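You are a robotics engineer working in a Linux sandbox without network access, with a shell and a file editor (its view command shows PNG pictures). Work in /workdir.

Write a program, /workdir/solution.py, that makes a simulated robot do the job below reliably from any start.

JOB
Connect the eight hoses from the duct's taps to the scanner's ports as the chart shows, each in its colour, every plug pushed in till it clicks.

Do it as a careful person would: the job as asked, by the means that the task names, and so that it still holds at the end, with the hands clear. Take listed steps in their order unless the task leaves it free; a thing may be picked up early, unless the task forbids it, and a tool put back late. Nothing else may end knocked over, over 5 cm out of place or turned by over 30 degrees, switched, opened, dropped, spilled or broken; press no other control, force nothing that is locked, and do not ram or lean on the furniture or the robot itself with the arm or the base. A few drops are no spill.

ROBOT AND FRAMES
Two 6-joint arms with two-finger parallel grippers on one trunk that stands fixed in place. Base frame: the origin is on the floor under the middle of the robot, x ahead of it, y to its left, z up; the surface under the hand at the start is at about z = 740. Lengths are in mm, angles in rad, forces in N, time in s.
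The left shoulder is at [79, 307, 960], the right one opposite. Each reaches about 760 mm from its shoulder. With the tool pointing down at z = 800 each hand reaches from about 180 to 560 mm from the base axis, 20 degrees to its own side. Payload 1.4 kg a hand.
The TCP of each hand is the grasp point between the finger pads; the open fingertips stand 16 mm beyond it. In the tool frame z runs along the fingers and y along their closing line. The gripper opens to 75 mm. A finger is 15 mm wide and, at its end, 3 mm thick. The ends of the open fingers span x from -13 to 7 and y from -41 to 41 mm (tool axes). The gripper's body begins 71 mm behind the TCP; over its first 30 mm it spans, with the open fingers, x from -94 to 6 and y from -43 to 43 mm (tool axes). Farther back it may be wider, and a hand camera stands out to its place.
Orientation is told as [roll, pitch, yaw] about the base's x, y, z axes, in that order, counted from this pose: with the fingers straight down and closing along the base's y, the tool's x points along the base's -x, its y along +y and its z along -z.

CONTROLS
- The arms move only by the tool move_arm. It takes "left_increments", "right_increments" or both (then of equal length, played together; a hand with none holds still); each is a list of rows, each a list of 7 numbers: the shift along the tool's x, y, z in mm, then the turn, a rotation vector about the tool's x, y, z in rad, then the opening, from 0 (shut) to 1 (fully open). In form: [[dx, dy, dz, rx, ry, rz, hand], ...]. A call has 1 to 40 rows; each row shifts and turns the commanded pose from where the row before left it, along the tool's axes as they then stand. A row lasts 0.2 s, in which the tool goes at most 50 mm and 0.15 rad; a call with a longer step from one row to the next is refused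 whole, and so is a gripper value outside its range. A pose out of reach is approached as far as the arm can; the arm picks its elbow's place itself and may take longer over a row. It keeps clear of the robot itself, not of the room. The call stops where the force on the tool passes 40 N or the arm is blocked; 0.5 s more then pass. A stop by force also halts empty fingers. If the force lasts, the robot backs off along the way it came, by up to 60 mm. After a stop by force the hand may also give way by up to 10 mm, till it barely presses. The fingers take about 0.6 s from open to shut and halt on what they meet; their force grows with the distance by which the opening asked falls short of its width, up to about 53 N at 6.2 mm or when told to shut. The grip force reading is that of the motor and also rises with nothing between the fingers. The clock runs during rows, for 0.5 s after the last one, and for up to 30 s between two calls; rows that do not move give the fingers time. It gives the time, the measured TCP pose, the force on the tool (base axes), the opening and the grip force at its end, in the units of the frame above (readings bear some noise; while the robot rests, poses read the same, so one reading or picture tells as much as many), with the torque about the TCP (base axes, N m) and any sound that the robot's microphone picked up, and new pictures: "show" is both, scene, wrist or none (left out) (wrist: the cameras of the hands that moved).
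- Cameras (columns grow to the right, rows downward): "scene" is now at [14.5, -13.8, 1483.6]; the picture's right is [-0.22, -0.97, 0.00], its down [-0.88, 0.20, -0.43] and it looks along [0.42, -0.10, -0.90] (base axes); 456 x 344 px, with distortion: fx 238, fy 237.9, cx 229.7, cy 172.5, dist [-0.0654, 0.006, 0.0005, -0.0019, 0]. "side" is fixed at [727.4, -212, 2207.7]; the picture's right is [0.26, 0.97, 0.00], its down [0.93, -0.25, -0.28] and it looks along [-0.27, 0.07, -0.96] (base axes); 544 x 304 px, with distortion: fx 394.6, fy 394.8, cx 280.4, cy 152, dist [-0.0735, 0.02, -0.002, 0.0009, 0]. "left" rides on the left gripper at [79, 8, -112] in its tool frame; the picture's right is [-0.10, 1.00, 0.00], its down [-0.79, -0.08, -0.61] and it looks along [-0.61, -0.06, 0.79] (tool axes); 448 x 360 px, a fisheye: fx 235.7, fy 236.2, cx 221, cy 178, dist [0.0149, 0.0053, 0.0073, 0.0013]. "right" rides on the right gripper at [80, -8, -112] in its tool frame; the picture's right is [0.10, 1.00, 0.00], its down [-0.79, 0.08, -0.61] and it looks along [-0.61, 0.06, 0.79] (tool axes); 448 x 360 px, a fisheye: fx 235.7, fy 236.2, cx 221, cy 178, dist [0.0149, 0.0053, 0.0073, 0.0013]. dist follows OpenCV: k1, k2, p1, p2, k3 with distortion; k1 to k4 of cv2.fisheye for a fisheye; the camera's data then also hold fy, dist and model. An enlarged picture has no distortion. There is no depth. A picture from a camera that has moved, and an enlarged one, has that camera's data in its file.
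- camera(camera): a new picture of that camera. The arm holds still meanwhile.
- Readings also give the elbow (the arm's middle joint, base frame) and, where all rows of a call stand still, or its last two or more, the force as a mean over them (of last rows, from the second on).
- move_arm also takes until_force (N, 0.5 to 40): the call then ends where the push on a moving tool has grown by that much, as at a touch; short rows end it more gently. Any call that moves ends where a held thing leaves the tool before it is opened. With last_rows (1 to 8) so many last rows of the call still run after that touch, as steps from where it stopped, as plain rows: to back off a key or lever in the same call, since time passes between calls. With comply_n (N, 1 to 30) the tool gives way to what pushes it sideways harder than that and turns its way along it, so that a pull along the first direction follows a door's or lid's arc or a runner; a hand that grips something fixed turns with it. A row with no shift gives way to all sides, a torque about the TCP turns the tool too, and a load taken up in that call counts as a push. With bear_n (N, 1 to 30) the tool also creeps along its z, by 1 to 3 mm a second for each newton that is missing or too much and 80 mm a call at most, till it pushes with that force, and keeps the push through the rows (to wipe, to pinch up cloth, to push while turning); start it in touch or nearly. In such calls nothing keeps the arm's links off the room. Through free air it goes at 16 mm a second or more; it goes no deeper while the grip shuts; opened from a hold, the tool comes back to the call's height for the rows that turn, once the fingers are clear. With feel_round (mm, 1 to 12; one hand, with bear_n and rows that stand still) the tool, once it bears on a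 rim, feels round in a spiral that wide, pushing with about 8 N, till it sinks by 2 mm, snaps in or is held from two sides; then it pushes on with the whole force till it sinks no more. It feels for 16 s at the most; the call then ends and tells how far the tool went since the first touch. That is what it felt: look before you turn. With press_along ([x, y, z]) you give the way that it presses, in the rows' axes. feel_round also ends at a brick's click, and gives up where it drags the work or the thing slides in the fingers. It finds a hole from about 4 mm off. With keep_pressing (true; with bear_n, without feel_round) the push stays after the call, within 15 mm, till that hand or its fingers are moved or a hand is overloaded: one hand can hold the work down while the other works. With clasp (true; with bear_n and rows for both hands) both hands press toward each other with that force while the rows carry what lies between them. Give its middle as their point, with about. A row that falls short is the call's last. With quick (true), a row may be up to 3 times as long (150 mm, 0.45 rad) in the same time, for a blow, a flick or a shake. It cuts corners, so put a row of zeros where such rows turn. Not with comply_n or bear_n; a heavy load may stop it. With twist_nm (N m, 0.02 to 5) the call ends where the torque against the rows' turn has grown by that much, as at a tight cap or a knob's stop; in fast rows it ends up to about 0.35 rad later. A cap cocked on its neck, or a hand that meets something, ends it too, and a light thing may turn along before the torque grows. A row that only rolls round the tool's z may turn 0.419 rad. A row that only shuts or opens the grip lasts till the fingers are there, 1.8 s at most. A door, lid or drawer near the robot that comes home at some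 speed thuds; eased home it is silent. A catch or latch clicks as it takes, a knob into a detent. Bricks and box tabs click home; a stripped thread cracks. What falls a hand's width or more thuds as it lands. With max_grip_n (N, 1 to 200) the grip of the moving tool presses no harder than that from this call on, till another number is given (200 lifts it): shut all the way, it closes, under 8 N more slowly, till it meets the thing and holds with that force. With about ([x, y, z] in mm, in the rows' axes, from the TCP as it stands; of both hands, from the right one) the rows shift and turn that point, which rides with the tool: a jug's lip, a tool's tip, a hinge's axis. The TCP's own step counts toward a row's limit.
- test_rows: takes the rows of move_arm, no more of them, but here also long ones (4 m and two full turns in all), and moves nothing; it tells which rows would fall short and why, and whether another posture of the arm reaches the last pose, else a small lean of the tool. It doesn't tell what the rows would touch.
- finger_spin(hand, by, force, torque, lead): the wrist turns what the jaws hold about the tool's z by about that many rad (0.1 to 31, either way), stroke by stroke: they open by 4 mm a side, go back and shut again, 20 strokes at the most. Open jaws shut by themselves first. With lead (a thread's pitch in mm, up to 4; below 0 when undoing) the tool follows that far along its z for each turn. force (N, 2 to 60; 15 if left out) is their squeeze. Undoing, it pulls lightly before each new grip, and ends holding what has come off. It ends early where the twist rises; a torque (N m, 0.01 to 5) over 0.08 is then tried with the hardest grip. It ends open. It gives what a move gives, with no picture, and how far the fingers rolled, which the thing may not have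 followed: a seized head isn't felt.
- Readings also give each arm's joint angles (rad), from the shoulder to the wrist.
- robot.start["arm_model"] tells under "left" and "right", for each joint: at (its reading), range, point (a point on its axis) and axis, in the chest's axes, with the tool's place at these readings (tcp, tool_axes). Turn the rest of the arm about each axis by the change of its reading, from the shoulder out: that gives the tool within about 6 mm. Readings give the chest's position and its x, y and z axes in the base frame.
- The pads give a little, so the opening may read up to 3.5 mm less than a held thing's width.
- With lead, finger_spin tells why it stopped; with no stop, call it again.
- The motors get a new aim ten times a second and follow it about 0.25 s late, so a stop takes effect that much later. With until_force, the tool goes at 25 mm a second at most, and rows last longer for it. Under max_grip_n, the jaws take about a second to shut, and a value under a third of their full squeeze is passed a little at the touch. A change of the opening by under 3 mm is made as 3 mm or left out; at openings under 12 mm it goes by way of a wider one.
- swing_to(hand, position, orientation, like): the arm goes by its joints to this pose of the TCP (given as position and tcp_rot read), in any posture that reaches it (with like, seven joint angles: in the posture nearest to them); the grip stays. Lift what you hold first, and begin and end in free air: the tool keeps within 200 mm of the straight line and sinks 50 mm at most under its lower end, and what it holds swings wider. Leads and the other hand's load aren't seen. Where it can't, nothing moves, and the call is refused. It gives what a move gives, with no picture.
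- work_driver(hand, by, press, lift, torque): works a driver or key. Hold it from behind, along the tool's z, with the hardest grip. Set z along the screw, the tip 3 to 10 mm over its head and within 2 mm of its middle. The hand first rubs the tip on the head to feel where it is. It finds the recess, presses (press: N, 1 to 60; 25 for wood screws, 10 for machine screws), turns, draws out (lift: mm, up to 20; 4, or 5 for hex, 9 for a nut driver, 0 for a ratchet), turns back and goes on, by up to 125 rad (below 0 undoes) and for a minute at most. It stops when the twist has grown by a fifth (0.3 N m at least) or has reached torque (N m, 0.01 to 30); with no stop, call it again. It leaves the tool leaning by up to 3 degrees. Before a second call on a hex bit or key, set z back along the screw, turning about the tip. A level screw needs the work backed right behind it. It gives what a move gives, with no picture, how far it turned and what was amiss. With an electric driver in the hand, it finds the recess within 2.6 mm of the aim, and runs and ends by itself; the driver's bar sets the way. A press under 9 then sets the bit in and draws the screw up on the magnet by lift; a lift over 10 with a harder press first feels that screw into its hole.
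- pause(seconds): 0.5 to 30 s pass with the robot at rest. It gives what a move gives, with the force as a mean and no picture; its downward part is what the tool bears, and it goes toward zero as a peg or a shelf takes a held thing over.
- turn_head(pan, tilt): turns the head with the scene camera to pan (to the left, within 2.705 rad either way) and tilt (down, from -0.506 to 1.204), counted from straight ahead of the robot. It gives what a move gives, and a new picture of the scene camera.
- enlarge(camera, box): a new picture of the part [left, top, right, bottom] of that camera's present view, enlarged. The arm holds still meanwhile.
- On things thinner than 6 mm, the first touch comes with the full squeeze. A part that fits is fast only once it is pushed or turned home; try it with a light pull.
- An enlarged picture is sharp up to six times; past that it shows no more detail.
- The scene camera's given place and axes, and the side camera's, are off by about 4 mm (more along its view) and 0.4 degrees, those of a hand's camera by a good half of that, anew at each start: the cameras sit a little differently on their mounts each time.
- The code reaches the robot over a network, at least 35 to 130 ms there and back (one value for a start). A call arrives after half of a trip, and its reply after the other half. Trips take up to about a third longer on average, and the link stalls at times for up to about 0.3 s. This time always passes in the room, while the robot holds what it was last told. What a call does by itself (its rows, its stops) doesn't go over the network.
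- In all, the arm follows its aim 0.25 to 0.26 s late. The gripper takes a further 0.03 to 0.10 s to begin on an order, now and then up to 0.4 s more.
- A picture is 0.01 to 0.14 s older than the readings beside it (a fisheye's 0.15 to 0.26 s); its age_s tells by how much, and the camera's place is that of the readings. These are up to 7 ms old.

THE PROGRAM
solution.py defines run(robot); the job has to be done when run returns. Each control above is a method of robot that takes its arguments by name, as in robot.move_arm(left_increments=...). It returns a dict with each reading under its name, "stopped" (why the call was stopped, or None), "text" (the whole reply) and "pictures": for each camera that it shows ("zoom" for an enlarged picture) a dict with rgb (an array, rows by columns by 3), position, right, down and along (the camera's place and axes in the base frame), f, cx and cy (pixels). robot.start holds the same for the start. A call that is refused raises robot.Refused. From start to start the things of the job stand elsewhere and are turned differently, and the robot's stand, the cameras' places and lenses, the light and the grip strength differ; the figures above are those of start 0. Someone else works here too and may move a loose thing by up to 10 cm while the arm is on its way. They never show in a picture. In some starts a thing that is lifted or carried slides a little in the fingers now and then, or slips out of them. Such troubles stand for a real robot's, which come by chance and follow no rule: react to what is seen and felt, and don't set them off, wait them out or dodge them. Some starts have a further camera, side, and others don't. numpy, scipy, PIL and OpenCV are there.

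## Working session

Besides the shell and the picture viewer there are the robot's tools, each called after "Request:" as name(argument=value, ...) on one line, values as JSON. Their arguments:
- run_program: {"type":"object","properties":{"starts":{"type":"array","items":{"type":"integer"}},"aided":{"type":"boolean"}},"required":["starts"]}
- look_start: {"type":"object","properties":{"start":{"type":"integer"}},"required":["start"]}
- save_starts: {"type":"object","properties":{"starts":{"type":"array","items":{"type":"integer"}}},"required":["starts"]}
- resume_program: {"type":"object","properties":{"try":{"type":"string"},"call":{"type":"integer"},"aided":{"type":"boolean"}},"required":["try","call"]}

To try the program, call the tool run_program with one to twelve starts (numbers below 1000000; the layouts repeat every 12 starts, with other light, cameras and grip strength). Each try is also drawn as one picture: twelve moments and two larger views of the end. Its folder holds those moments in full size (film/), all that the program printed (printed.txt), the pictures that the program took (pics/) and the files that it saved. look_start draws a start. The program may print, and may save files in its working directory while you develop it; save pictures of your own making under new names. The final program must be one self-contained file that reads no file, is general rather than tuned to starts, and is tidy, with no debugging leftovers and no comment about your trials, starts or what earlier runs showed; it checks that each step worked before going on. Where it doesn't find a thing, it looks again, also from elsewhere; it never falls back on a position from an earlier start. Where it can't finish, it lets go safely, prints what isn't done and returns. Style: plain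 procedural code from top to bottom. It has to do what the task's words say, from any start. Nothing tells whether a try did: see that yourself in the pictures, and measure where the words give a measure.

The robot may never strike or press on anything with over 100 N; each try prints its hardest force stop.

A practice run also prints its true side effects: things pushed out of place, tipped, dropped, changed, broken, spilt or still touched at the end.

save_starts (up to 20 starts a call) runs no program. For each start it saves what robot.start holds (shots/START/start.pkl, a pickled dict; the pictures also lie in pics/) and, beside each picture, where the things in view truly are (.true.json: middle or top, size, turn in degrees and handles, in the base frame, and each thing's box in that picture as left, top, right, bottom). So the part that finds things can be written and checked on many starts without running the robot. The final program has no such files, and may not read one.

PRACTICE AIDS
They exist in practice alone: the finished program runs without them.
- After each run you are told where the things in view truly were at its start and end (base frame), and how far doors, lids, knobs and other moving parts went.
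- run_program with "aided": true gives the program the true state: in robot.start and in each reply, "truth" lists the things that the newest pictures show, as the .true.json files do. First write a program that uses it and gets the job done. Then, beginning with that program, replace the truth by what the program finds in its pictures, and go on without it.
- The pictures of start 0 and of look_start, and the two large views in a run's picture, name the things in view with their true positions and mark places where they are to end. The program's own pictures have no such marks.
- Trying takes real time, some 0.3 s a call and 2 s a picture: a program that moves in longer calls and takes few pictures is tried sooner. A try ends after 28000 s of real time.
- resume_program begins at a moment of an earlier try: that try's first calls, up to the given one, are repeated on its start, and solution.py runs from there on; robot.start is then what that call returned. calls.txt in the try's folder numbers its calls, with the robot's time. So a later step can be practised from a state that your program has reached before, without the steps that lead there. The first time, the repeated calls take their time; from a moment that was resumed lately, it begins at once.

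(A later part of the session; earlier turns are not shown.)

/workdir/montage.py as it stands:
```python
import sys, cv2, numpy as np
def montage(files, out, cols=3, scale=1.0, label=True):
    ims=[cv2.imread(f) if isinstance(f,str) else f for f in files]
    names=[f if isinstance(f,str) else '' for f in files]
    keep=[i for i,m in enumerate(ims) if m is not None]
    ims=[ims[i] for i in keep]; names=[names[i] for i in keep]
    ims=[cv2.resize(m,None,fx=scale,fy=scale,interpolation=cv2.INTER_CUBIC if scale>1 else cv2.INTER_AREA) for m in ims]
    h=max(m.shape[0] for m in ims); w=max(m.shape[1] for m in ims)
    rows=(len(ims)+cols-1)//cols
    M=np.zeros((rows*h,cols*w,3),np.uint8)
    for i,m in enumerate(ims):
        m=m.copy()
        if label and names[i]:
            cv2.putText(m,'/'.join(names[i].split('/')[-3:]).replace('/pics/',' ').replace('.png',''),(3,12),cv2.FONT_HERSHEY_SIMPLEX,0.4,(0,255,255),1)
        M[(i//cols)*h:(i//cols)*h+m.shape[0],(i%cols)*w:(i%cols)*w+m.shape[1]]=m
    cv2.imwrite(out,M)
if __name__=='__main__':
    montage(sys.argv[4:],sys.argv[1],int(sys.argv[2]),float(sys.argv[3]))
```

```bash
cd /workdir && cat src/p5_plates.py src/p6_grips.py src/p7_table.py
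```

```text
# ---------------------------------------------------------------- seeing holes

def plate_of(name):
    return next(plate for plate, (names, _) in PLATES.items() if name in names)


def hole_frame(name):
    """A hole's place and the plate's axes, as the head camera saw them."""
    frame = STATE["frame"][plate_of(name)]
    return placed(frame, HOLES[name]), frame[1]


def hole_pattern(name, step):
    """Points of the plate around a hole, in the hole's frame, and how white the plate is there."""
    x0, x1, y0, y1 = PLATES[plate_of(name)][1]
    points = grid((x0 + 0.5, x1 - 1, max(y0 + 1, HOLES[name][1] - 64), min(y1 - 1, HOLES[name][1] + 64)), step, 0)
    look = sample(blur(STATE["look"][plate_of(name)], 0.8 * step), 2 * (points[..., 1::-1] - (y0, x0)))
    return points - HOLES[name] * (1, 1, 0), look


def marks(white, valid, sigma):
    """Small bright and dark marks of a picture, with its shading taken out and a spread of 1."""
    valid = valid.astype(np.float32)
    fine, coarse = (blur(white * valid, s) / np.maximum(blur(valid, s), 1e-3) for s in (sigma, 4 * sigma + 3))
    relief = (fine - coarse) * valid
    return relief / max(np.sqrt(np.sum(relief**2) / max(valid.sum(), 1)), 1e-3)


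def search_hole(pic, name, hole):
    """Frames near the expected one in which a hand camera's picture resembles the plate, the best first."""
    step, reach = 1.5, 18
    points, look = hole_pattern(name, step)
    pattern = marks(look, np.ones_like(look), 1.0)
    area = grid(np.r_[points[0, 0, 0], points[-1, -1, 0], points[0, 0, 1], points[-1, -1, 1]]
                + step * reach * np.array([-1, 1, -1, 1]), step, 0)
    white = blur(np.minimum(whiteness(pic["rgb"]) + 1, 200), 1.5)
    found = []
    for *lean, rise in itertools.product((-6, -3, 0, 3, 6), (-6, -3, 0, 3, 6), (-4, 0, 4), (-7, 0, 7)):
        frame = hole[0] + UP * rise, turn(np.radians(lean)) @ hole[1]
        view = sample(white, project(pic, placed(frame, area)))
        relief = np.clip(marks(view, view > 0, 1.0), -2, 2.5)
        cell, score = peak(cv2.matchTemplate(relief, pattern, cv2.TM_CCOEFF_NORMED))
        found.append((score, (placed(frame, [*(cell - reach) * step, 0]), frame[1])))
    return [frame for _, frame in sorted(found, key=lambda item: -item[0])]


def fit_hole(pic, name, hole, plug, spread, sigmas):
    """The hole's frame that lays the plate's pattern best on a picture, and how well (1 is perfect).

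    spread is how far the frame may stray: along the picture's axes (mm), then in its turn (degrees).
    """
    def posed(x):
        return hole[0] + camera_axes(pic) @ (x * spread)[:3], turn(np.radians(x * spread)[3:]) @ hole[1]

    def relief(x):
        return marks(sample(white, project(pic, placed(posed(x), points))), valid, 1.0)[valid]

    x, score = np.zeros(6), 0.0
    for sigma in sigmas:
        points, look = hole_pattern(name, sigma)
        white = blur(whiteness(pic["rgb"]), 0.5 * sigma + 0.3)
        pixels = project(pic, placed(posed(x), points))
        valid = ((pixels > 6) & (pixels < np.subtract(white.shape[::-1], 7))).all(axis=2)
        for part in (BODY, PIN):
            valid &= outside(pic, placed(plug, part), pixels.reshape(-1, 2)).reshape(valid.shape) > 3
        if valid.mean() < 0.2:
            return hole, 0.0
        pattern = marks(look, valid, 1.0)[valid]
        x = solve(lambda x: relief(x) - pattern, x, 1.2, 0.03, rounds=14)
        score = float(np.mean(relief(x) * pattern))
    return posed(x), score

# ---------------------------------------------------------------- holding plugs

# In the tool's frame: the camera's line of sight to the fingertips, the way a held pin points, and where
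# the middle of a plug comes to sit when it is taken from the table or in the air.
SIGHT = unit([-79.0, 0.0, 112.0])
PIN_WAY = unit([np.sin(np.radians(53)), 0.0, np.cos(np.radians(53))])
TABLE_GRIP = np.array([-2.1, 0.0, 13.4])
AIR_GRIP = np.array([1.9, 0.0, 8.6])
HANDOVER_HEIGHT = 1000.0


def held_plug(hand):
    """The held plug's frame in the base frame."""
    tool, held = pose(hand), STATE["held"][hand]
    return placed(tool, held[0]), tool[1] @ held[1]


def note_held(hand, plug):
    position, axes = pose(hand)
    STATE["held"][hand] = axes.T @ (plug[0] - position), axes.T @ plug[1]


def holds(hand):
    """Whether a plug is still between the fingers."""
    if hand in STATE["held"] and not 11.0 < reading(hand, "grip_width") < 17.0:
        log("LOST", hand, reading(hand, "grip_width"))  # DEV
        del STATE["held"][hand]
    return hand in STATE["held"]


def carry(goals, speed=170.0):
    """Moves hands and checks that they get there with what they hold."""
    holding = [hand for hand in SIDE if holds(hand)]
    if move(goals, speed)["stopped"]:
        raise Trouble("an arm was held up")
    if not all([holds(hand) for hand in holding]):
        raise Trouble("a plug slipped out")


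def inspect(hand, colour, pic=None):
    """Measures how the plug sits in the fingers; with a picture given, the last measure is kept to if it fits."""
    plug, quality = held_plug(hand), 0.0
    if pic is not None:
        plug, quality = refine_plug(pic, plug, [1, 1, 1, 2, 1.5, 1.5])
        log("  track", hand, quality)  # DEV
    if quality < 0.55:
        pic = close_up(hand, placed(held_plug(hand), [TIP, -0.8 * TIP]), 8)
        small = shrunk(pic, 560 / pic["f"])
        plug = held_plug(hand)
        guesses = [(plug[0] + plug[1][:, 0] * shift, plug[1]) for shift in range(-9, 10, 3)]
        plug, misfit = fit_plug(small, colour_share(small["rgb"], colour), guesses, [4, 4, 0.1, 0.1, 0.1, 1])
        plug, quality = sharpened(pic, plug, (-7, -3.5, 0, 3.5, 7), (-12, 0, 12))
        dev_plug("held", hand, pic, plug, misfit, quality)  # DEV
        if misfit > 0.4:
            raise Trouble("the plug does not show between the fingers")
    note_held(hand, plug)


def grip_fault(hand):
    """How far the grip is from one that can push the plug home; up to 1 will do."""
    middle, axes = STATE["held"][hand]
    pin = axes[:, 0]
    lean = np.degrees(np.arctan2(pin[0], pin[2]))
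    past_tips = (middle - (5, 0, 16)) @ pin
    return max(abs(lean - 51) / 9, abs(pin[1]) / 0.15, abs(past_tips + 7.3) / 4.2, abs(middle @ SIGHT - 6) / 9.5)


def close_on(hand, colour, plug):
    """Shuts the fingers on a plug and checks the hold."""
    note_held(hand, (plug[0] - pose(hand)[1][:, 1] * ((plug[0] - pose(hand)[0]) @ pose(hand)[1][:, 1]), plug[1]))
    grip(hand, 0)
    if not holds(hand):
        raise Trouble("the fingers did not close on the plug")


def taking_pose(hand, plug):
    """The tool pose that takes a hanging plug from the hand's own side."""
    axes = plug_axes(plug[1][:, 0], level(-60 * SIDE[hand])) @ plug_axes(PIN_WAY, SIGHT).T
    return plug[0] - axes @ AIR_GRIP, axes


def showing_pose(hand, y):
    """The pose in which a hand lets the hose hang down beside it, on the side toward the other hand."""
    return in_line(hand, (430, y, HANDOVER_HEIGHT + 240), 60, 95 * SIDE[hand])


def hanging_place(hand, tool):
    """About where the free plug hangs under a hand in this pose."""
    hose = -tool[1] @ STATE["held"][hand][1][:, 0]
    return tool[0] + 80 * unit(hose * (1, 1, 0)) - 240 * UP


def find_hanging(hand, colour, expected, reach):
    pic = close_up(hand, expected, 0.75 * reach + 28)
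    small = shrunk(pic, 4 * np.linalg.norm(expected - pic["position"]) / pic["f"])
    found = hanging_plugs(small, colour_share(small["rgb"], colour), expected, reach)
    if not found:
        return None
    plug, misfit = min(found, key=lambda fit: fit[1] + np.linalg.norm(fit[0][0] - expected) / 2000)
    quality = 0  # DEV
    if reach < 30:
        plug, quality = sharpened(pic, plug, leans=(-8, 8))
    dev_plug("hanging", hand, pic, plug, misfit, quality)  # DEV
    return plug


def take_hanging(hand, colour):
    """Takes the plug that hangs under the other hand."""
    holder = OTHER[hand]
    tool = showing_pose(holder, 30 * SIDE[holder])
    expected = hanging_place(holder, tool)
    STATE["opening"][hand] = 1.0
    for shift in (20 * UP, -40 * UP, 70 * UP):
        position, axes = taking_pose(hand, (expected + shift, plug_axes(-UP, level(0))))
        carry({holder: tool, hand: (position - 110 * axes @ SIGHT, axes)})
        plug = find_hanging(hand, colour, expected, 120)
        if plug is not None:
            break
    for standoff in (55, 22, 0, 0, 0, 0):
        if plug is None:
            raise Trouble("the hanging plug is not in view")
        position, axes = taking_pose(hand, plug)
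        STATE["opening"][hand] = 40 / 75
        carry({hand: (position - standoff * axes @ SIGHT, axes)}, 100)
        plug = find_hanging(hand, colour, plug[0], 45 if standoff > 30 else 25)
        if plug is not None and not standoff:
            off = pose(hand)[1].T @ (plug[0] - pose(hand)[0]) - AIR_GRIP
            if abs(off @ PIN_WAY) < 2.3 and abs(off @ SIGHT) < 3.5 and abs(off[1]) < 6:
                break
    if plug is None:
        raise Trouble("the hanging plug is not in view")
    close_on(hand, colour, plug)
    inspect(hand, colour)

# ---------------------------------------------------------------- hoses on the table

def box(x, y, z):
    return np.array(list(itertools.product(x, y, z)), float)


def arches():
    """Boxes, in the rig's frame, round the hoses that are already connected."""
    return [box((-12, 180), (min(TAPS[tap][1], PORTS[port][1]) - 12, max(TAPS[tap][1], PORTS[port][1]) + 12), (40, 195))
            for tap, port, _ in STATE["done"]]


SCANNER, DUCT = box((-48, 20), (-180, 180), (0, 42)), box((120, 200), (-238, 238), (0, 110))
CHART = box((265, 420), (-222, 222), (0, 350))


def hand_points(opening):
    """Points on the fingers, the gripper and its camera, in the tool's frame."""
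    fingers = [box(x, (-opening / 2 - thick, opening / 2 + thick), (z,))
               for x, thick, z in (((-11, 5), 3, 16), ((-16, 6), 7, -12), ((-30, 6), 17, -40))]
    return np.vstack([*fingers, box((-94, -45, 6), (-43, 0, 43), (-71, -101, -160)), box((65, 93), (-22, 22), (-126, -98))])


def is_free(hand, position, axes, opening, room=0.08):
    """Whether the hand reaches a pose and is clear there of the rig and of the robot's platform."""
    if slack(hand, position, axes) < room:
        return False
    points = placed((position, axes), hand_points(opening))
    if ((points[:, 0] < 181) & (abs(points[:, 1]) < 450) & (points[:, 2] < 900)).any():
        return False
    origin, rig_axes = STATE["frame"]["scanner"]
    local = (points - origin) @ rig_axes
    return not any(((local > solid.min(0) - 6) & (local < solid.max(0) + 6)).all(axis=1).any()
                   for solid in (SCANNER, DUCT, CHART, *arches()))


def survey(colour, side):
    """The head camera's view of the table on one side of the rig, as if from straight above, and its hose colour."""
    rig = STATE["frame"]["scanner"]
    bounds = (150, 770, *np.sort(np.round(rig[0][1] + side * np.array([110, 600]))))
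    eye = turn_head(np.arctan2(np.mean(bounds[2:]), 400), 0.95)["position"]
    pic = {"rgb": head_view(grid(bounds, 1, LYING), 2, 2), "position": eye, "right": (0, 1, 0), "down": (1, 0, 0),
           "along": (0, 0, -1), "f": eye[2] - LYING, "cx": eye[1] - bounds[2], "cy": eye[0] - bounds[0]}
    share = colour_share(pic["rgb"], colour)
    for solid in (box((132, 184), (-199, 199), (70, 110)), CHART, *arches()):
        cv2.fillConvexPoly(share, cv2.convexHull(project(pic, placed(rig, solid)).astype(np.int32)), 0)
    return pic, share


def plan_grasp(hand, plug, pic, share):
    """The cost and tool pose of the best way to take a lying plug; None if there is none."""
    bearing = np.degrees(np.arctan2(plug[1][1, 0], plug[1][0, 0]))
    lanes = placed(plug, np.vstack([grid((-12, 10, 11, 22), 1, -4), grid((-12, 10, -22, -11), 1, -4)]))
    crowding = float(sample(share, project(pic, lanes)).mean())
    plans = []
    for lean, skew in itertools.product((-36, -25, -12, 2, 16), (0, -7, 7, -14, 14)):
        axes = tool_axes(bearing + 180 + skew, lean)
        position = plug[0] - axes @ TABLE_GRIP
        if is_free(hand, position, axes, 32) and is_free(hand, position - 70 * axes @ SIGHT, axes, 32, 0.03):
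            plans.append((30 * crowding + (lean > -36) * (2.5 + lean / 40) + (skew / 14)**2, position, axes))
    return min(plans, key=lambda plan: plan[0], default=None)


def best_grasp(hand, pic, share, spread, expected=None):
    """The lying plug in a picture that is easiest to take, and the tool pose for it; None if there is none."""
    choices = []
    for plug, misfit in lying_plugs(pic, share, spread):
        plan = plan_grasp(hand, plug, pic, share)
        if plan is not None:
            failures = sum(np.linalg.norm(plug[0][:2] - place[:2]) < 25 for place in STATE["failed at"])
            detour = 0.0 if expected is None else np.linalg.norm(plug[0][:2] - expected[:2]) / 20
            choices.append((plan[0] + 8 * misfit + 2.5 * failures + detour, plug, plan[1:]))
    dev_choices(hand, pic, choices)  # DEV
    return min(choices, key=lambda choice: choice[0], default=None)


def pick_plug(hand, colour, plug, tool):
    """Takes a lying plug, looking at it again with the hand's camera on the way down."""
    STATE["failed at"].append(plug[0])
    STATE["opening"][hand] = 50 / 75
    above = tool[0] - 70 * tool[1] @ SIGHT
    carry({hand: (above + UP * 50, tool[1]) if slack(hand, above + UP * 50, tool[1]) > 0.03 else (above, tool[1])})
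    for standoff in (70, 20, 0, 0, 0):
        STATE["opening"][hand] = (50 if standoff > 30 else 32) / 75
        carry({hand: (tool[0] - standoff * tool[1] @ SIGHT, tool[1])}, 120)
        pic = close_up(hand, plug[0], 70 if standoff > 30 else 34)
        small = shrunk(pic, 3.5 * np.linalg.norm(plug[0] - pic["position"]) / pic["f"])
        choice = best_grasp(hand, small, colour_share(small["rgb"], colour), [4, 4, 5, 4, 4, 15], plug[0])
        if choice is None or (standoff < 30 and np.linalg.norm(choice[1][0][:2] - plug[0][:2]) > 16):
            raise Trouble("the plug is not where it was seen")
        plug = choice[1]
        if standoff < 30:
            plug, quality = sharpened(pic, plug)
            dev_plug("lying", hand, pic, plug, 0, quality)  # DEV
        tool = plug[0] - choice[2][1] @ TABLE_GRIP, choice[2][1]
        off = tool[0] - pose(hand)[0]
        if not standoff and abs(off @ plug[1][:, 0]) < 2.3 and abs(off @ tool[1][:, 1]) < 5 and off[2] > -2.0:
            break
    close_on(hand, colour, plug)
    carry({hand: rise(hand, pose(hand)[0][2] + 110)}, 100)
    inspect(hand, colour)
    STATE["failed at"].pop()


def hold_up(hand):
    """Lifts a hose clear of the table, beside the rig, with the hose swinging round in front of the hand."""
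    x, y, _ = pose(hand)[0]
    carry({hand: in_line(hand, (np.clip(x, 340, 440), y, 1060), 30)})
    carry({hand: showing_pose(hand, y)})


def pick_up(hand, colour):
    """Picks a hose of this colour up by one of its plugs."""
    park("left", "right")
    pic, share = survey(colour, SIDE[hand])
    choice = best_grasp(hand, pic, share, [3, 3, 0.01, 0.01, 0.01, 15])
    if choice is None:
        raise Trouble(f"no {colour} plug can be taken")
    pick_plug(hand, colour, choice[1], choice[2])
    hold_up(hand)
```

```bash
cd /workdir && cat src/dev.py dev/build.py dev/e11.py dev/off.py; ls dev runs; sed -n '/def push/,/^def [a-z]/p' dev/mot0.py
```

```text
import pickle, time, base64, zlib
np.set_printoptions(precision=2, suppress=True, linewidth=200)
_OUT = open("out.txt", "w"); _LOG = []; _N = [0]
def log(*a):
    print('%4d %6.1f' % (_N[0], LINK["readings"]["t"]), *[round(float(x), 3) if isinstance(x, (float, np.floating)) else x for x in a], file=_OUT, flush=True)
def dev_call(c, kw, r):
    _N[0] += 1
    extra = [l for l in r['text'].split('\n') if not l.startswith(('t:', 'left_', 'right_', 'chest', 'head', 'left joints', 'right joints', 'stops so far'))]
    if c not in ('enlarge', 'camera', 'turn_head') and extra: log('  !!', c, str(extra)[:260])
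    if 'truth' in r: LINK['truth'] = r['truth']
def dev_move(h, goal):
    p, R = pose(h); e = p - goal[0]
    if VERBOSE or np.linalg.norm(e) > 9: log('  move', h[0], np.round(goal[0]), 'err', e.round(1), np.degrees(turn_vector(R @ goal[1].T)).round(1), 'sag', np.round(1000 * STATE['sag'][h]).astype(int), 'F', reading(h, 'force'))
def dev_keep(name, *data):
    pickle.dump(data, open('%s_%04d.pkl' % (name, _N[0]), 'wb'))
def dev_image(name, im):
    cv2.imwrite('%04d_%s.jpg' % (_N[0], name), np.ascontiguousarray(np.clip(im, 0, 255).astype(np.uint8)[..., ::-1]))
def dev_checkpoint():
    open('state_%04d.bin' % _N[0], 'wb').write(zlib.compress(pickle.dumps(STATE))); log('checkpoint')
def dev_restore(robot):
    if RESUME is None: return False
    LINK.update(robot=robot, readings=robot.start); STATE.update(pickle.loads(zlib.decompress(base64.b64decode(RESUME[1])))); _N[0] = RESUME[0]
    return True
def true_plugs():
    out = []
    for t in LINK.get('truth', []):
        if 'plug' in t['name']:
            a, b = np.radians(t['yaw'] + 90), np.radians(t['tilt']); d = np.array([np.cos(a) * np.sin(b), np.sin(a) * np.sin(b), -np.cos(b)])
            out.append((np.array(t['centre'], float) - 2.75 * d, d))
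    return out
VERBOSE = False
RESUME = None
def dev_plug(kind, hand, pic, plug, misfit, quality):
    p, R = pose(hand); a = R.T @ plug[1][:, 0]; m = R.T @ (plug[0] - p); z = plug[1].T @ R[:, 1]
    txt = 'pin %.1f y %.1f dep %.1f th %.1f side %.1f roll %.0f mis %.2f q %.2f' % (m @ PIN_WAY, m[1], m @ SIGHT, np.degrees(np.arctan2(a[0], a[2])), np.degrees(a[1]), (np.degrees(np.arctan2(z[2], z[1])) + 30) % 60 - 30, misfit, quality)
    log(kind, hand[0], plug[0].round(0), txt, 'w', reading(hand, 'grip_width')); dev_image(kind, overlay(pic, [plug], text='%d %s' % (_N[0], kind)))
def dev_choices(hand, pic, choices):
    choices = sorted(choices, key=lambda c: c[0])
    if pic['rgb'].shape[0] > 460:
        log('choices', ' '.join('(%.0f %.0f: %.1f)' % (*c[1][0][:2], c[0]) for c in choices)); dev_image('table', overlay(pic, [c[1] for c in choices])[::-1, ::-1])
    elif not choices or pic['position'][2] > 935: dev_image('near', overlay(pic, [c[1] for c in choices])); log('near', [(c[1][0].round(0).tolist(), round(c[0], 1)) for c in choices])
def overlay(pic, plugs=(), hole=None, name=None, text=''):
    im = np.clip(pic['rgb'], 0, 255).astype(np.uint8); im = np.ascontiguousarray((255 * (im / 255.) ** 0.7).astype(np.uint8))
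    for pl in plugs:
        for part in (BODY, COLLAR, PIN, CONE):
            u = project(pic, placed(pl, part)).astype(np.float32)
            cv2.polylines(im, [np.clip(cv2.convexHull(u) * 16, -1e6, 1e6).astype(np.int32)], True, (0, 255, 0), 1, cv2.LINE_8, 4)
    if hole is not None:
        for n in PLATES[plate_of(name)][0]:
            u = project(pic, placed(hole, prism([(0, 4.1)], 16)[:, [1, 2, 0]] + HOLES[n] - HOLES[name]))
            if abs(u).max() < 2000: cv2.polylines(im, [(u * 16).astype(np.int32)], True, (255, 255, 0), 1, cv2.LINE_8, 4)
    cv2.putText(im, text, (4, im.shape[0] - 6), 0, 0.6, (255, 0, 255), 2)
    return im
"""build.py [-final] [-v] [-r RUN CALL] last_part.py"""
import sys, glob, base64, re
a=sys.argv[1:]; final='-final' in a
parts=sorted(glob.glob('/workdir/src/p[0-9]_*.py'))
extra=[x for x in a if x.endswith('.py')]
src='\n'.join(open(p).read().rstrip('\n')+'\n' for p in parts)
if final:
    src='\n'.join(l for l in src.split('\n') if not l.rstrip().endswith('# DEV'))
    src=re.sub(r'\n{4,}','\n\n\n',src)
else:
    src+='\n'+open('/workdir/src/dev.py').read()
    if '-v' in a: src+='VERBOSE = True\n'
    if '-r' in a:
        i=a.index('-r'); b=open('/workdir/runs/%s/state_%04d.bin'%(a[i+1],int(a[i+2])),'rb').read()
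        src+='RESUME = (%d, %r)\n'%(int(a[i+2]),base64.b64encode(b))
    for e in extra: src+='\n'+open(e).read()
compile(src,'solution.py','exec')
open('/workdir/solution.py','w').write(src); print(len(src.split('\n')),'lines')
def run(robot):
    begin(robot); park('left','right'); log(study_rig())
    colour,hand=('red','left') if int(STATE['frame']['scanner'][0][0])%2 or 1 else ('blue','right')
    try:
        pick_up(hand,colour); dev_checkpoint()
        take_hanging(OTHER[hand],colour); dev_checkpoint()
        turn_head(0,0.8); log([(c.round(1),a) for c,a in true_plugs() if c[2]>800])
    except Trouble as e: log('TROUBLE',e)
import sys, json, glob, pickle, os
sys.path.insert(0,'/workdir')
import numpy as np, cv2
from montage import montage
np.set_printoptions(precision=2, suppress=True, linewidth=170)
def use(*parts, ns):
    for p in parts: exec(compile(open('/workdir/src/'+p).read(),p,'exec'),ns)
def loadpic(f):
    f=f.replace('.png','').replace('.json','')
    p=json.load(open(f+'.json')); p['rgb']=cv2.imread(f+'.png')[:,:,::-1].copy()
    for k in ('position','right','down','along'): p[k]=np.array(p[k],float)
    return p
def bgr(a): 
    a=np.clip(a,0,255).astype(np.uint8)
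    return np.ascontiguousarray(a[:,:,::-1]) if a.ndim==3 else cv2.cvtColor(a,cv2.COLOR_GRAY2BGR)
def useall(ns):
    for p in sorted(glob.glob('/workdir/src/p[0-9]_*.py')): exec(compile(open(p).read(),p,'exec'),ns)
    ns['log']=lambda *a: print('   ',*[round(float(x),3) if isinstance(x,(float,np.floating)) else x for x in a]) if ns.get('SAY',True) else None
    for n in ('dev_call','dev_move','dev_keep','dev_image','dev_checkpoint','dev_plug','dev_choices'): ns[n]=lambda *a: None
def fake_close_up(ns, files):
    pics=[loadpic(f) for f in files]
    def close_up(camera, points, least=76):
        def q(p):
            u=ns['project'](p,np.reshape(points,(-1,3))); h,w=p['rgb'].shape[:2]
            return ((u[:,0]>0)&(u[:,0]<w)&(u[:,1]>0)&(u[:,1]<h)).mean()+p['f']*1e-5
        return max(pics,key=q)
    ns['close_up']=close_up
    return pics
def devtools(ns):
    s=open('/workdir/src/dev.py').read(); exec(s[s.index('def overlay'):],ns)
dev:
base0.py
build.py
drive0.py
e1.py
e10.py
e11.py
e2.py
e3.py
e4.py
e5.py
e6.py
e7.py
e8.py
e9.py
lag.py
mk.sh
mot0.py
o1.py
o2.py
o3.py
o4.py
o5.py
o6.py
o7.py
o8.py
off.py
rig.npy
show.sh
t1.py
t10.py
t11.py
t12.py
t2.py
t3.py
t4.py
t5.py
t6.py
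t7.py
t8.py
t9.py

runs:
002_start9
003_start0
004_start0
005_start0
006_start12
006_start13
006_start14
006_start15
006_start16
006_start17
006_start18
006_start19
006_start20
006_start21
006_start22
006_start23
007_start0
008_start0
008_start5
009_start0
010_start0
011_start0
012_start0
012_start3
012_start7
013_start24
013_start25
013_start26
013_start27
013_start28
013_start29
013_start30
013_start31
013_start32
013_start33
013_start34
013_start35
014_start2
016_start0
def push(h,F,hold=4,dz=3):
    q=qnow(h); p,R=pose(h); qt=G['arm'][h].ik(p-[0,0,dz],R,q)[0]; d=qt-q+jac(h,q,p-[0,0,20])[:,:3]@np.array(F,float)/KJ
    n=int(np.ceil(np.linalg.norm(G['arm'][h].fk(q+d)[0]-p)/25))
    r=pathq(h,[q+d*s for s in [0]+list(np.arange(1,n+1)/n)+[1]*hold+list(np.arange(n-1,0,-1)/n)+[0.5/n]])
    print('push',F,'moved',pose(h)[0]-p,np.degrees(logr(pose(h)[1]@R.T)).round(1),'F',r[h+'_force'],'w',r[h+'_grip_width'],'t',r['t'])
```

```bash
cd /workdir && cat runs/016_start0/out.txt; ls runs/016_start0; cat dev/e10.py dev/e9.py | head -150; cat dev/mot0.py
```

```text
   2    2.0 mount left [ 0.92 -3.61  2.08] [0.98 0.97 1.05]
   3    2.0 mount right [-0.68  2.31 -0.99] [0.95 0.98 1.08]
   6    6.5 rig score 0.155 [ 384. -152.  740.]
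   8    6.5 scanner holes [0.9  0.89 0.89 0.92 0.9  0.94 0.92 0.92]
   8    6.5    fit 1.005 -0.387 [0.02 0.02 0.03 0.03 0.03 0.03 0.03 0.01]
   9    6.5 red holes [0.9  0.88 0.88 0.85]
   9    6.5    fit 1.0 -0.394 [0.   0.01 0.02 0.01]
  10    6.5 blue holes [0.93 0.94 0.93 0.94]
  10    6.5    fit 1.001 -0.41 [0.02 0.04 0.02 0.  ]
  11    6.5 chart [0.98 0.98 0.96 0.95 0.99 0.97 0.98 0.94 0.99 0.95 0.96 0.95 0.93 0.94 0.97 0.95]
  11    6.5 [('A', '3', 'red'), ('E', '7', 'blue'), ('B', '1', 'red'), ('F', '4', 'blue'), ('C', '5', 'red'), ('G', '8', 'blue'), ('D', '2', 'red'), ('H', '6', 'blue')]
  17    9.5 choices (348 102: 0.6) (439 76: 0.8) (308 114: 0.8) (471 185: 1.3) (509 204: 4.7)
  20   18.1 near [([352.0, 105.0, 750.0], np.float64(3.7))]
  22   20.0 lying l [354. 108. 751.] pin 3.5 y 0.3 dep 31.0 th 55.9 side 0.0 roll 1 mis 0.00 q 0.87 w 32.0
  24   21.6 lying l [353. 108. 750.] pin 6.9 y 0.5 dep 13.4 th 56.2 side -0.0 roll 1 mis 0.00 q 0.89 w 32.0
  27   25.1 held l [353. 108. 859.] pin 6.7 y -0.1 dep 13.2 th 56.1 side -0.4 roll 1 mis 0.15 q 0.88 w 14.0
  29   35.3 checkpoint
  31   39.4 hanging r [363. -69. 990.] pin 36.9 y -40.0 dep 60.1 th 48.1 side -12.2 roll 26 mis 0.05 q 0.00 w 75.0
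  33   42.0 hanging r [364. -75. 991.] pin 12.7 y -1.5 dep 55.6 th 55.3 side 1.0 roll -27 mis 0.03 q 0.00 w 40.0
  35   43.8 hanging r [364. -68. 989.] pin 5.1 y 1.1 dep 34.5 th 59.0 side 0.5 roll -28 mis 0.02 q 0.97 w 40.0
  37   46.3 hanging r [364. -64. 986.] pin 7.8 y 2.3 dep 9.3 th 52.5 side -0.2 roll -28 mis 0.02 q 0.87 w 40.0
  39   48.4 held r [365. -65. 987.] pin 8.0 y 0.8 dep 9.2 th 52.3 side -0.4 roll -29 mis 0.05 q 0.83 w 13.0
  39   48.4 checkpoint
  40   51.7 []
0017_table.jpg
0020_near.jpg
0022_lying.jpg
0024_lying.jpg
0027_held.jpg
0031_hanging.jpg
0033_hanging.jpg
0035_hanging.jpg
0037_hanging.jpg
0039_held.jpg
calls.txt
film
film.png
out.txt
pics
printed.txt
solution.py
state_0029.bin
state_0039.bin
import re
def probe(h,*poses):
    p0,R0=arm_pose(h,STATE['aim'][h]); rows=[]
    for p,R in poses:
        p=np.array(p,float); rows.append([*map(float,R0.T@(p-p0)),*map(float,turn_vector(R0.T@R)),0.2]); p0,R0=p,R
    t=LINK['robot'].test_rows(**{h+'_increments':rows})['text']
    m=re.search(r"row (\d+): ([^;]*); short by ([\d.]+)",t)
    return 'ok' if not m else (m.group(1),m.group(2)[-12:],float(m.group(3)))
def limit(h,a,b,R):
    a=np.array(a,float); b=np.array(b,float); lo,hi=0,1; why=None
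    for _ in range(6):
        s=(lo+hi)/2; r=probe(h,([400,a[1],1000],R),(a,R),(a+s*(b-a),R))
        if r=='ok': lo=s
        else: hi=s; why=r
    return np.round(a+lo*(b-a)),why
def run(robot):
    begin(robot); park('left','right'); h='right'
    log('top',limit(h,[200,0,1000],[200,0,800],tool_axes(0,0)))
    log('top fingers',limit(h,[140,0,1000],[140,0,700],tool_axes(90,0)))
    for z in (759,800,850): log('vertical h0 z',z,limit(h,[400,-100,z],[150,-100,z],tool_axes(0,0)))
    for y in (-100,-200,-300,-400,-450,-500): log('pick y',y,limit(h,[350,y,759],[130,y,759],tool_axes(-90,-35)))
    for hd in (0,30,45,60,75):
        for z,t in ((795,55),(740,55),(760,40),(795,48)): log('insert',hd,z,t,limit(h,[400,-100,z],[200,-100,z],tool_axes(hd,t)))
    for y in (-200,-260): log('insert y',y,limit(h,[400,y,795],[200,y,795],tool_axes(55,55)))
def run(robot):
    begin(robot)
    park('left','right')
    pic=turn_head(0,0.95); rig=spot_rig(pic)
    for b,z in (((-41,16,0,171),40),((-41,16,-171,0),40),((141,178,39,191),108),((141,178,-191,-39),108)):
        close_up('scene',placed(rig,corners(b,z,15)))
    close_up('scene',placed(rig,[[280,-230,80],[280,230,80],[440,-230,360],[440,230,360]]))
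    for s in (1,-1):
        for xb in ((-130,130),(100,360)):
            close_up('scene',placed(rig,corners((*xb,*sorted((s*180,s*500))),8)))
    move({h:(placed(rig,[40,SIDE[h]*330,150]),tool_axes(SIDE[h]*60,-30)) for h in SIDE})
    for w in (75,30,0):
        for h in SIDE:
            grip(h,w)
            close_up(h,placed(pose(h),[[-5,-w/2-12,16],[-5,w/2+12,16]]))
    h='left'
    p=np.array([350,300,950.]); R=tool_axes(-20,50)
    call('swing_to',hand=h,position=p.tolist(),orientation=Rotation.from_matrix(R@np.diag([-1.,1,-1])).as_euler('xyz').tolist())
    STATE['aim'][h]=arm_joints(h,p,R); log('lag',np.round(1000*(STATE['aim'][h]-joints(h))))
    for d in ([0,0,20],[0,0,-20],[0,15,0],[0,-15,0],[10,0,0],[-10,0,0],[0,0,3],[0,0,-3]):
        p=p+d; move({h:(p,R)})
    for x in (250,280,310):
        for hd in (0,30,45):
            p0,R0=pose('right'); p=np.array([x,-100,795.]); R=tool_axes(hd,55); p0,R0=arm_pose('right',STATE['aim']['right'])
            r=call('test_rows',right_increments=[[*map(float,R0.T@(p-p0)),*map(float,turn_vector(R0.T@R)),0.2]]); log(x,hd)
CMD={}; CEN={'left':np.zeros(6),'right':np.zeros(6)}; FF={'left':np.zeros(6),'right':np.zeros(6)}
KJ=np.array([80,80,80,10,10,10.]); DJ=np.array([.007,.011,.010,.011,.010,.009])
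def qnow(h): return G['arm'][h].ik(*pose(h),joints(h))[0]
def jac(h,q,pt=None):
    p,R,P,A=G['arm'][h].fk(q,True)
    return np.c_[np.cross(A,(p if pt is None else pt)-P)/1000,A]
def sendq(Q,n=None,step=35,turn=0.12,**kw):
    q0={h:G['arm'][h].ik(*CMD[h],qnow(h))[0] for h in Q}; m0={h:qnow(h) for h in Q}
    n=n or 1
    while True:
        a={}; worst=0
        for h in Q:
            P=[CMD[h]]+[G['arm'][h].fk(q0[h]+(Q[h]-q0[h])*(i+1)/n) for i in range(n)]
            rows=np.array([[*(u[1].T@(v[0]-u[0])),*logr(u[1].T@v[1]),G['grip'][h]] for u,v in zip(P,P[1:])])
            worst=max(worst,np.linalg.norm(rows[:,:3],axis=1).max()/step,np.linalg.norm(rows[:,3:6],axis=1).max()/turn)
            a[h+'_increments']=rows.tolist()
        if worst<=1: break
        n=max(n+1,int(n*worst))
    r=call('move_arm',**a,**kw)
    for h in Q:
        CMD[h]=pose(h) if r['stopped'] else G['arm'][h].fk(Q[h])
        if r['stopped'] or FF[h].any(): continue
        q=qnow(h); lag=Q[h]-q; mv=q-m0[h]
        CEN[h]=np.where(abs(mv)>0.004,lag-np.sign(mv)*DJ,np.clip(CEN[h],lag-DJ*1.2,lag+DJ*1.2)).clip(-.03,.03)
    return r
def aimq(h,p,R,F=None,pt=None):
    A=G['arm'][h]; q=qnow(h); qt,ok=A.ik(np.array(p,float),R,q); dq=qt-q
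    if not ok: print('IK FAIL')
    FF[h]=np.zeros(6) if F is None else jac(h,qt,pt)[:,:3]@np.array(F,float)/KJ
    return qt+CEN[h]+np.clip(dq/0.001,-1,1)*DJ+FF[h]
def servo(h,p,R,F=None,pt=None,say=True,**kw):
    p=np.array(p,float); r=sendq({h:aimq(h,p,R,F,pt)},**kw); pp,RR=pose(h)
    if say: print('servo',h[0],p,'err',pp-p,np.degrees(logr(RR@R.T)).round(1),'cen',np.round(1000*CEN[h]).astype(int),'F',r[h+'_force'],'w',r[h+'_grip_width'],'t',r['t'])
    return r
def start(robot):
    setup(robot)
    if 'arm_model' not in robot.start: G['arm']={h:Arm(AM[h]) for h in AM}
    for h in('left','right'): CMD[h]=(pose(h)[0],R0.copy() if robot.start['t']<0.01 else pose(h)[1])
def tp(i):
    t=[t for t in LOG[-1][2]['truth'] if 'plug' in t['name']][i]
    a=np.radians(t['yaw']+90); b=np.radians(t['tilt'])
    return np.array(t['centre'],float),np.array([np.cos(a)*np.sin(b),np.sin(a)*np.sin(b),-np.cos(b)])
def fine(h,p,R,k=3,tol=0.6):
    for i in range(k):
        RR=pose(h)[1]
        servo(h,p,RR if np.linalg.norm(logr(RR@R.T))<0.012 else R)
        if np.linalg.norm(pose(h)[0]-p)<tol: break
AM={'left': {'at': [-0.36198, 0.1131, 0.0, 1.616, 1.40761, 1.57935, -0.35954], 'range': [[-2.58309, 3.01942], [-1.53589, 2.05949], [0.0, 0.0], [0.03491, 3.05433], [-1.53589, 1.53589], [0.03491, 3.10669], [-2.05949, 2.05949]], 'point': [[60.0, 300.0, -40.9], [78.7, 307.1, 0.0], [78.7, 307.1, 0.0], [106.6, 317.6, 262.3], [341.7, 406.6, 282.9], [379.0, 420.8, 209.1], [342.1, 407.1, 173.6]], 'axis': [[0.0, 0.0, -1.0], [-0.3541, 0.9352, 0.0], [0.0, 0.0, 0.0], [-0.3541, 0.9352, 0.0], [-0.3541, 0.9352, 0.0], [0.9352, 0.3541, 0.0048], [-0.0015, -0.0096, 1.0]], 'slides': [False, False, False, False, False, False, False], 'tcp': [298.3, 408.3, 42.5], 'tool_axes': [[-1.0, -0.0024, -0.0016], [-0.0024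, 1.0, 0.0096], [0.0015, 0.0096, -1.0]]}, 'right': {'at': [0.04643, 0.22637, 0.0, 1.60815, 1.29922, 1.56434, 0.0452], 'range': [[-2.58309, 3.01942], [-1.53589, 2.05949], [0.0, 0.0], [0.03491, 3.05433], [-1.53589, 1.53589], [0.03491, 3.10669], [-2.05949, 2.05949]], 'point': [[60.0, -300.0, -40.9], [80.0, -299.0, 0.0], [80.0, -299.0, 0.0], [139.1, -296.3, 257.3], [391.0, -284.6, 251.3], [431.1, -282.7, 177.7], [391.9, -284.3, 142.1]], 'axis': [[0.0, 0.0, 1.0], [-0.0464, 0.9989, 0.0], [0.0, 0.0, 0.0], [-0.0464, 0.9989, 0.0], [-0.0464, 0.9989, 0.0], [-0.9989, -0.0464, -0.008], [0.0077, 0.0068, -0.9999]], 'slides': [False, False, False, False, False, False, False], 'tcp': [348.9, -283.5, 10.7], 'tool_axes': [[-1.0, -0.0013, -0.0077], [-0.0014, 1.0, 0.0068], [0.0077, 0.0068, -0.9999]]}}
def pathq(h,qs,**kw):
    P=[CMD[h]]+[G['arm'][h].fk(q) for q in qs]
    rows=[[float(x) for x in [*(u[1].T@(v[0]-u[0])),*logr(u[1].T@v[1]),G['grip'][h]]] for u,v in zip(P,P[1:])]
    r=call('move_arm',**{h+'_increments':rows},**kw)
    CMD[h]=pose(h) if r['stopped'] else P[-1]
    return r
def push(h,F,hold=4,dz=3):
    q=qnow(h); p,R=pose(h); qt=G['arm'][h].ik(p-[0,0,dz],R,q)[0]; d=qt-q+jac(h,q,p-[0,0,20])[:,:3]@np.array(F,float)/KJ
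    n=int(np.ceil(np.linalg.norm(G['arm'][h].fk(q+d)[0]-p)/25))
    r=pathq(h,[q+d*s for s in [0]+list(np.arange(1,n+1)/n)+[1]*hold+list(np.arange(n-1,0,-1)/n)+[0.5/n]])
    print('push',F,'moved',pose(h)[0]-p,np.degrees(logr(pose(h)[1]@R.T)).round(1),'F',r[h+'_force'],'w',r[h+'_grip_width'],'t',r['t'])
```

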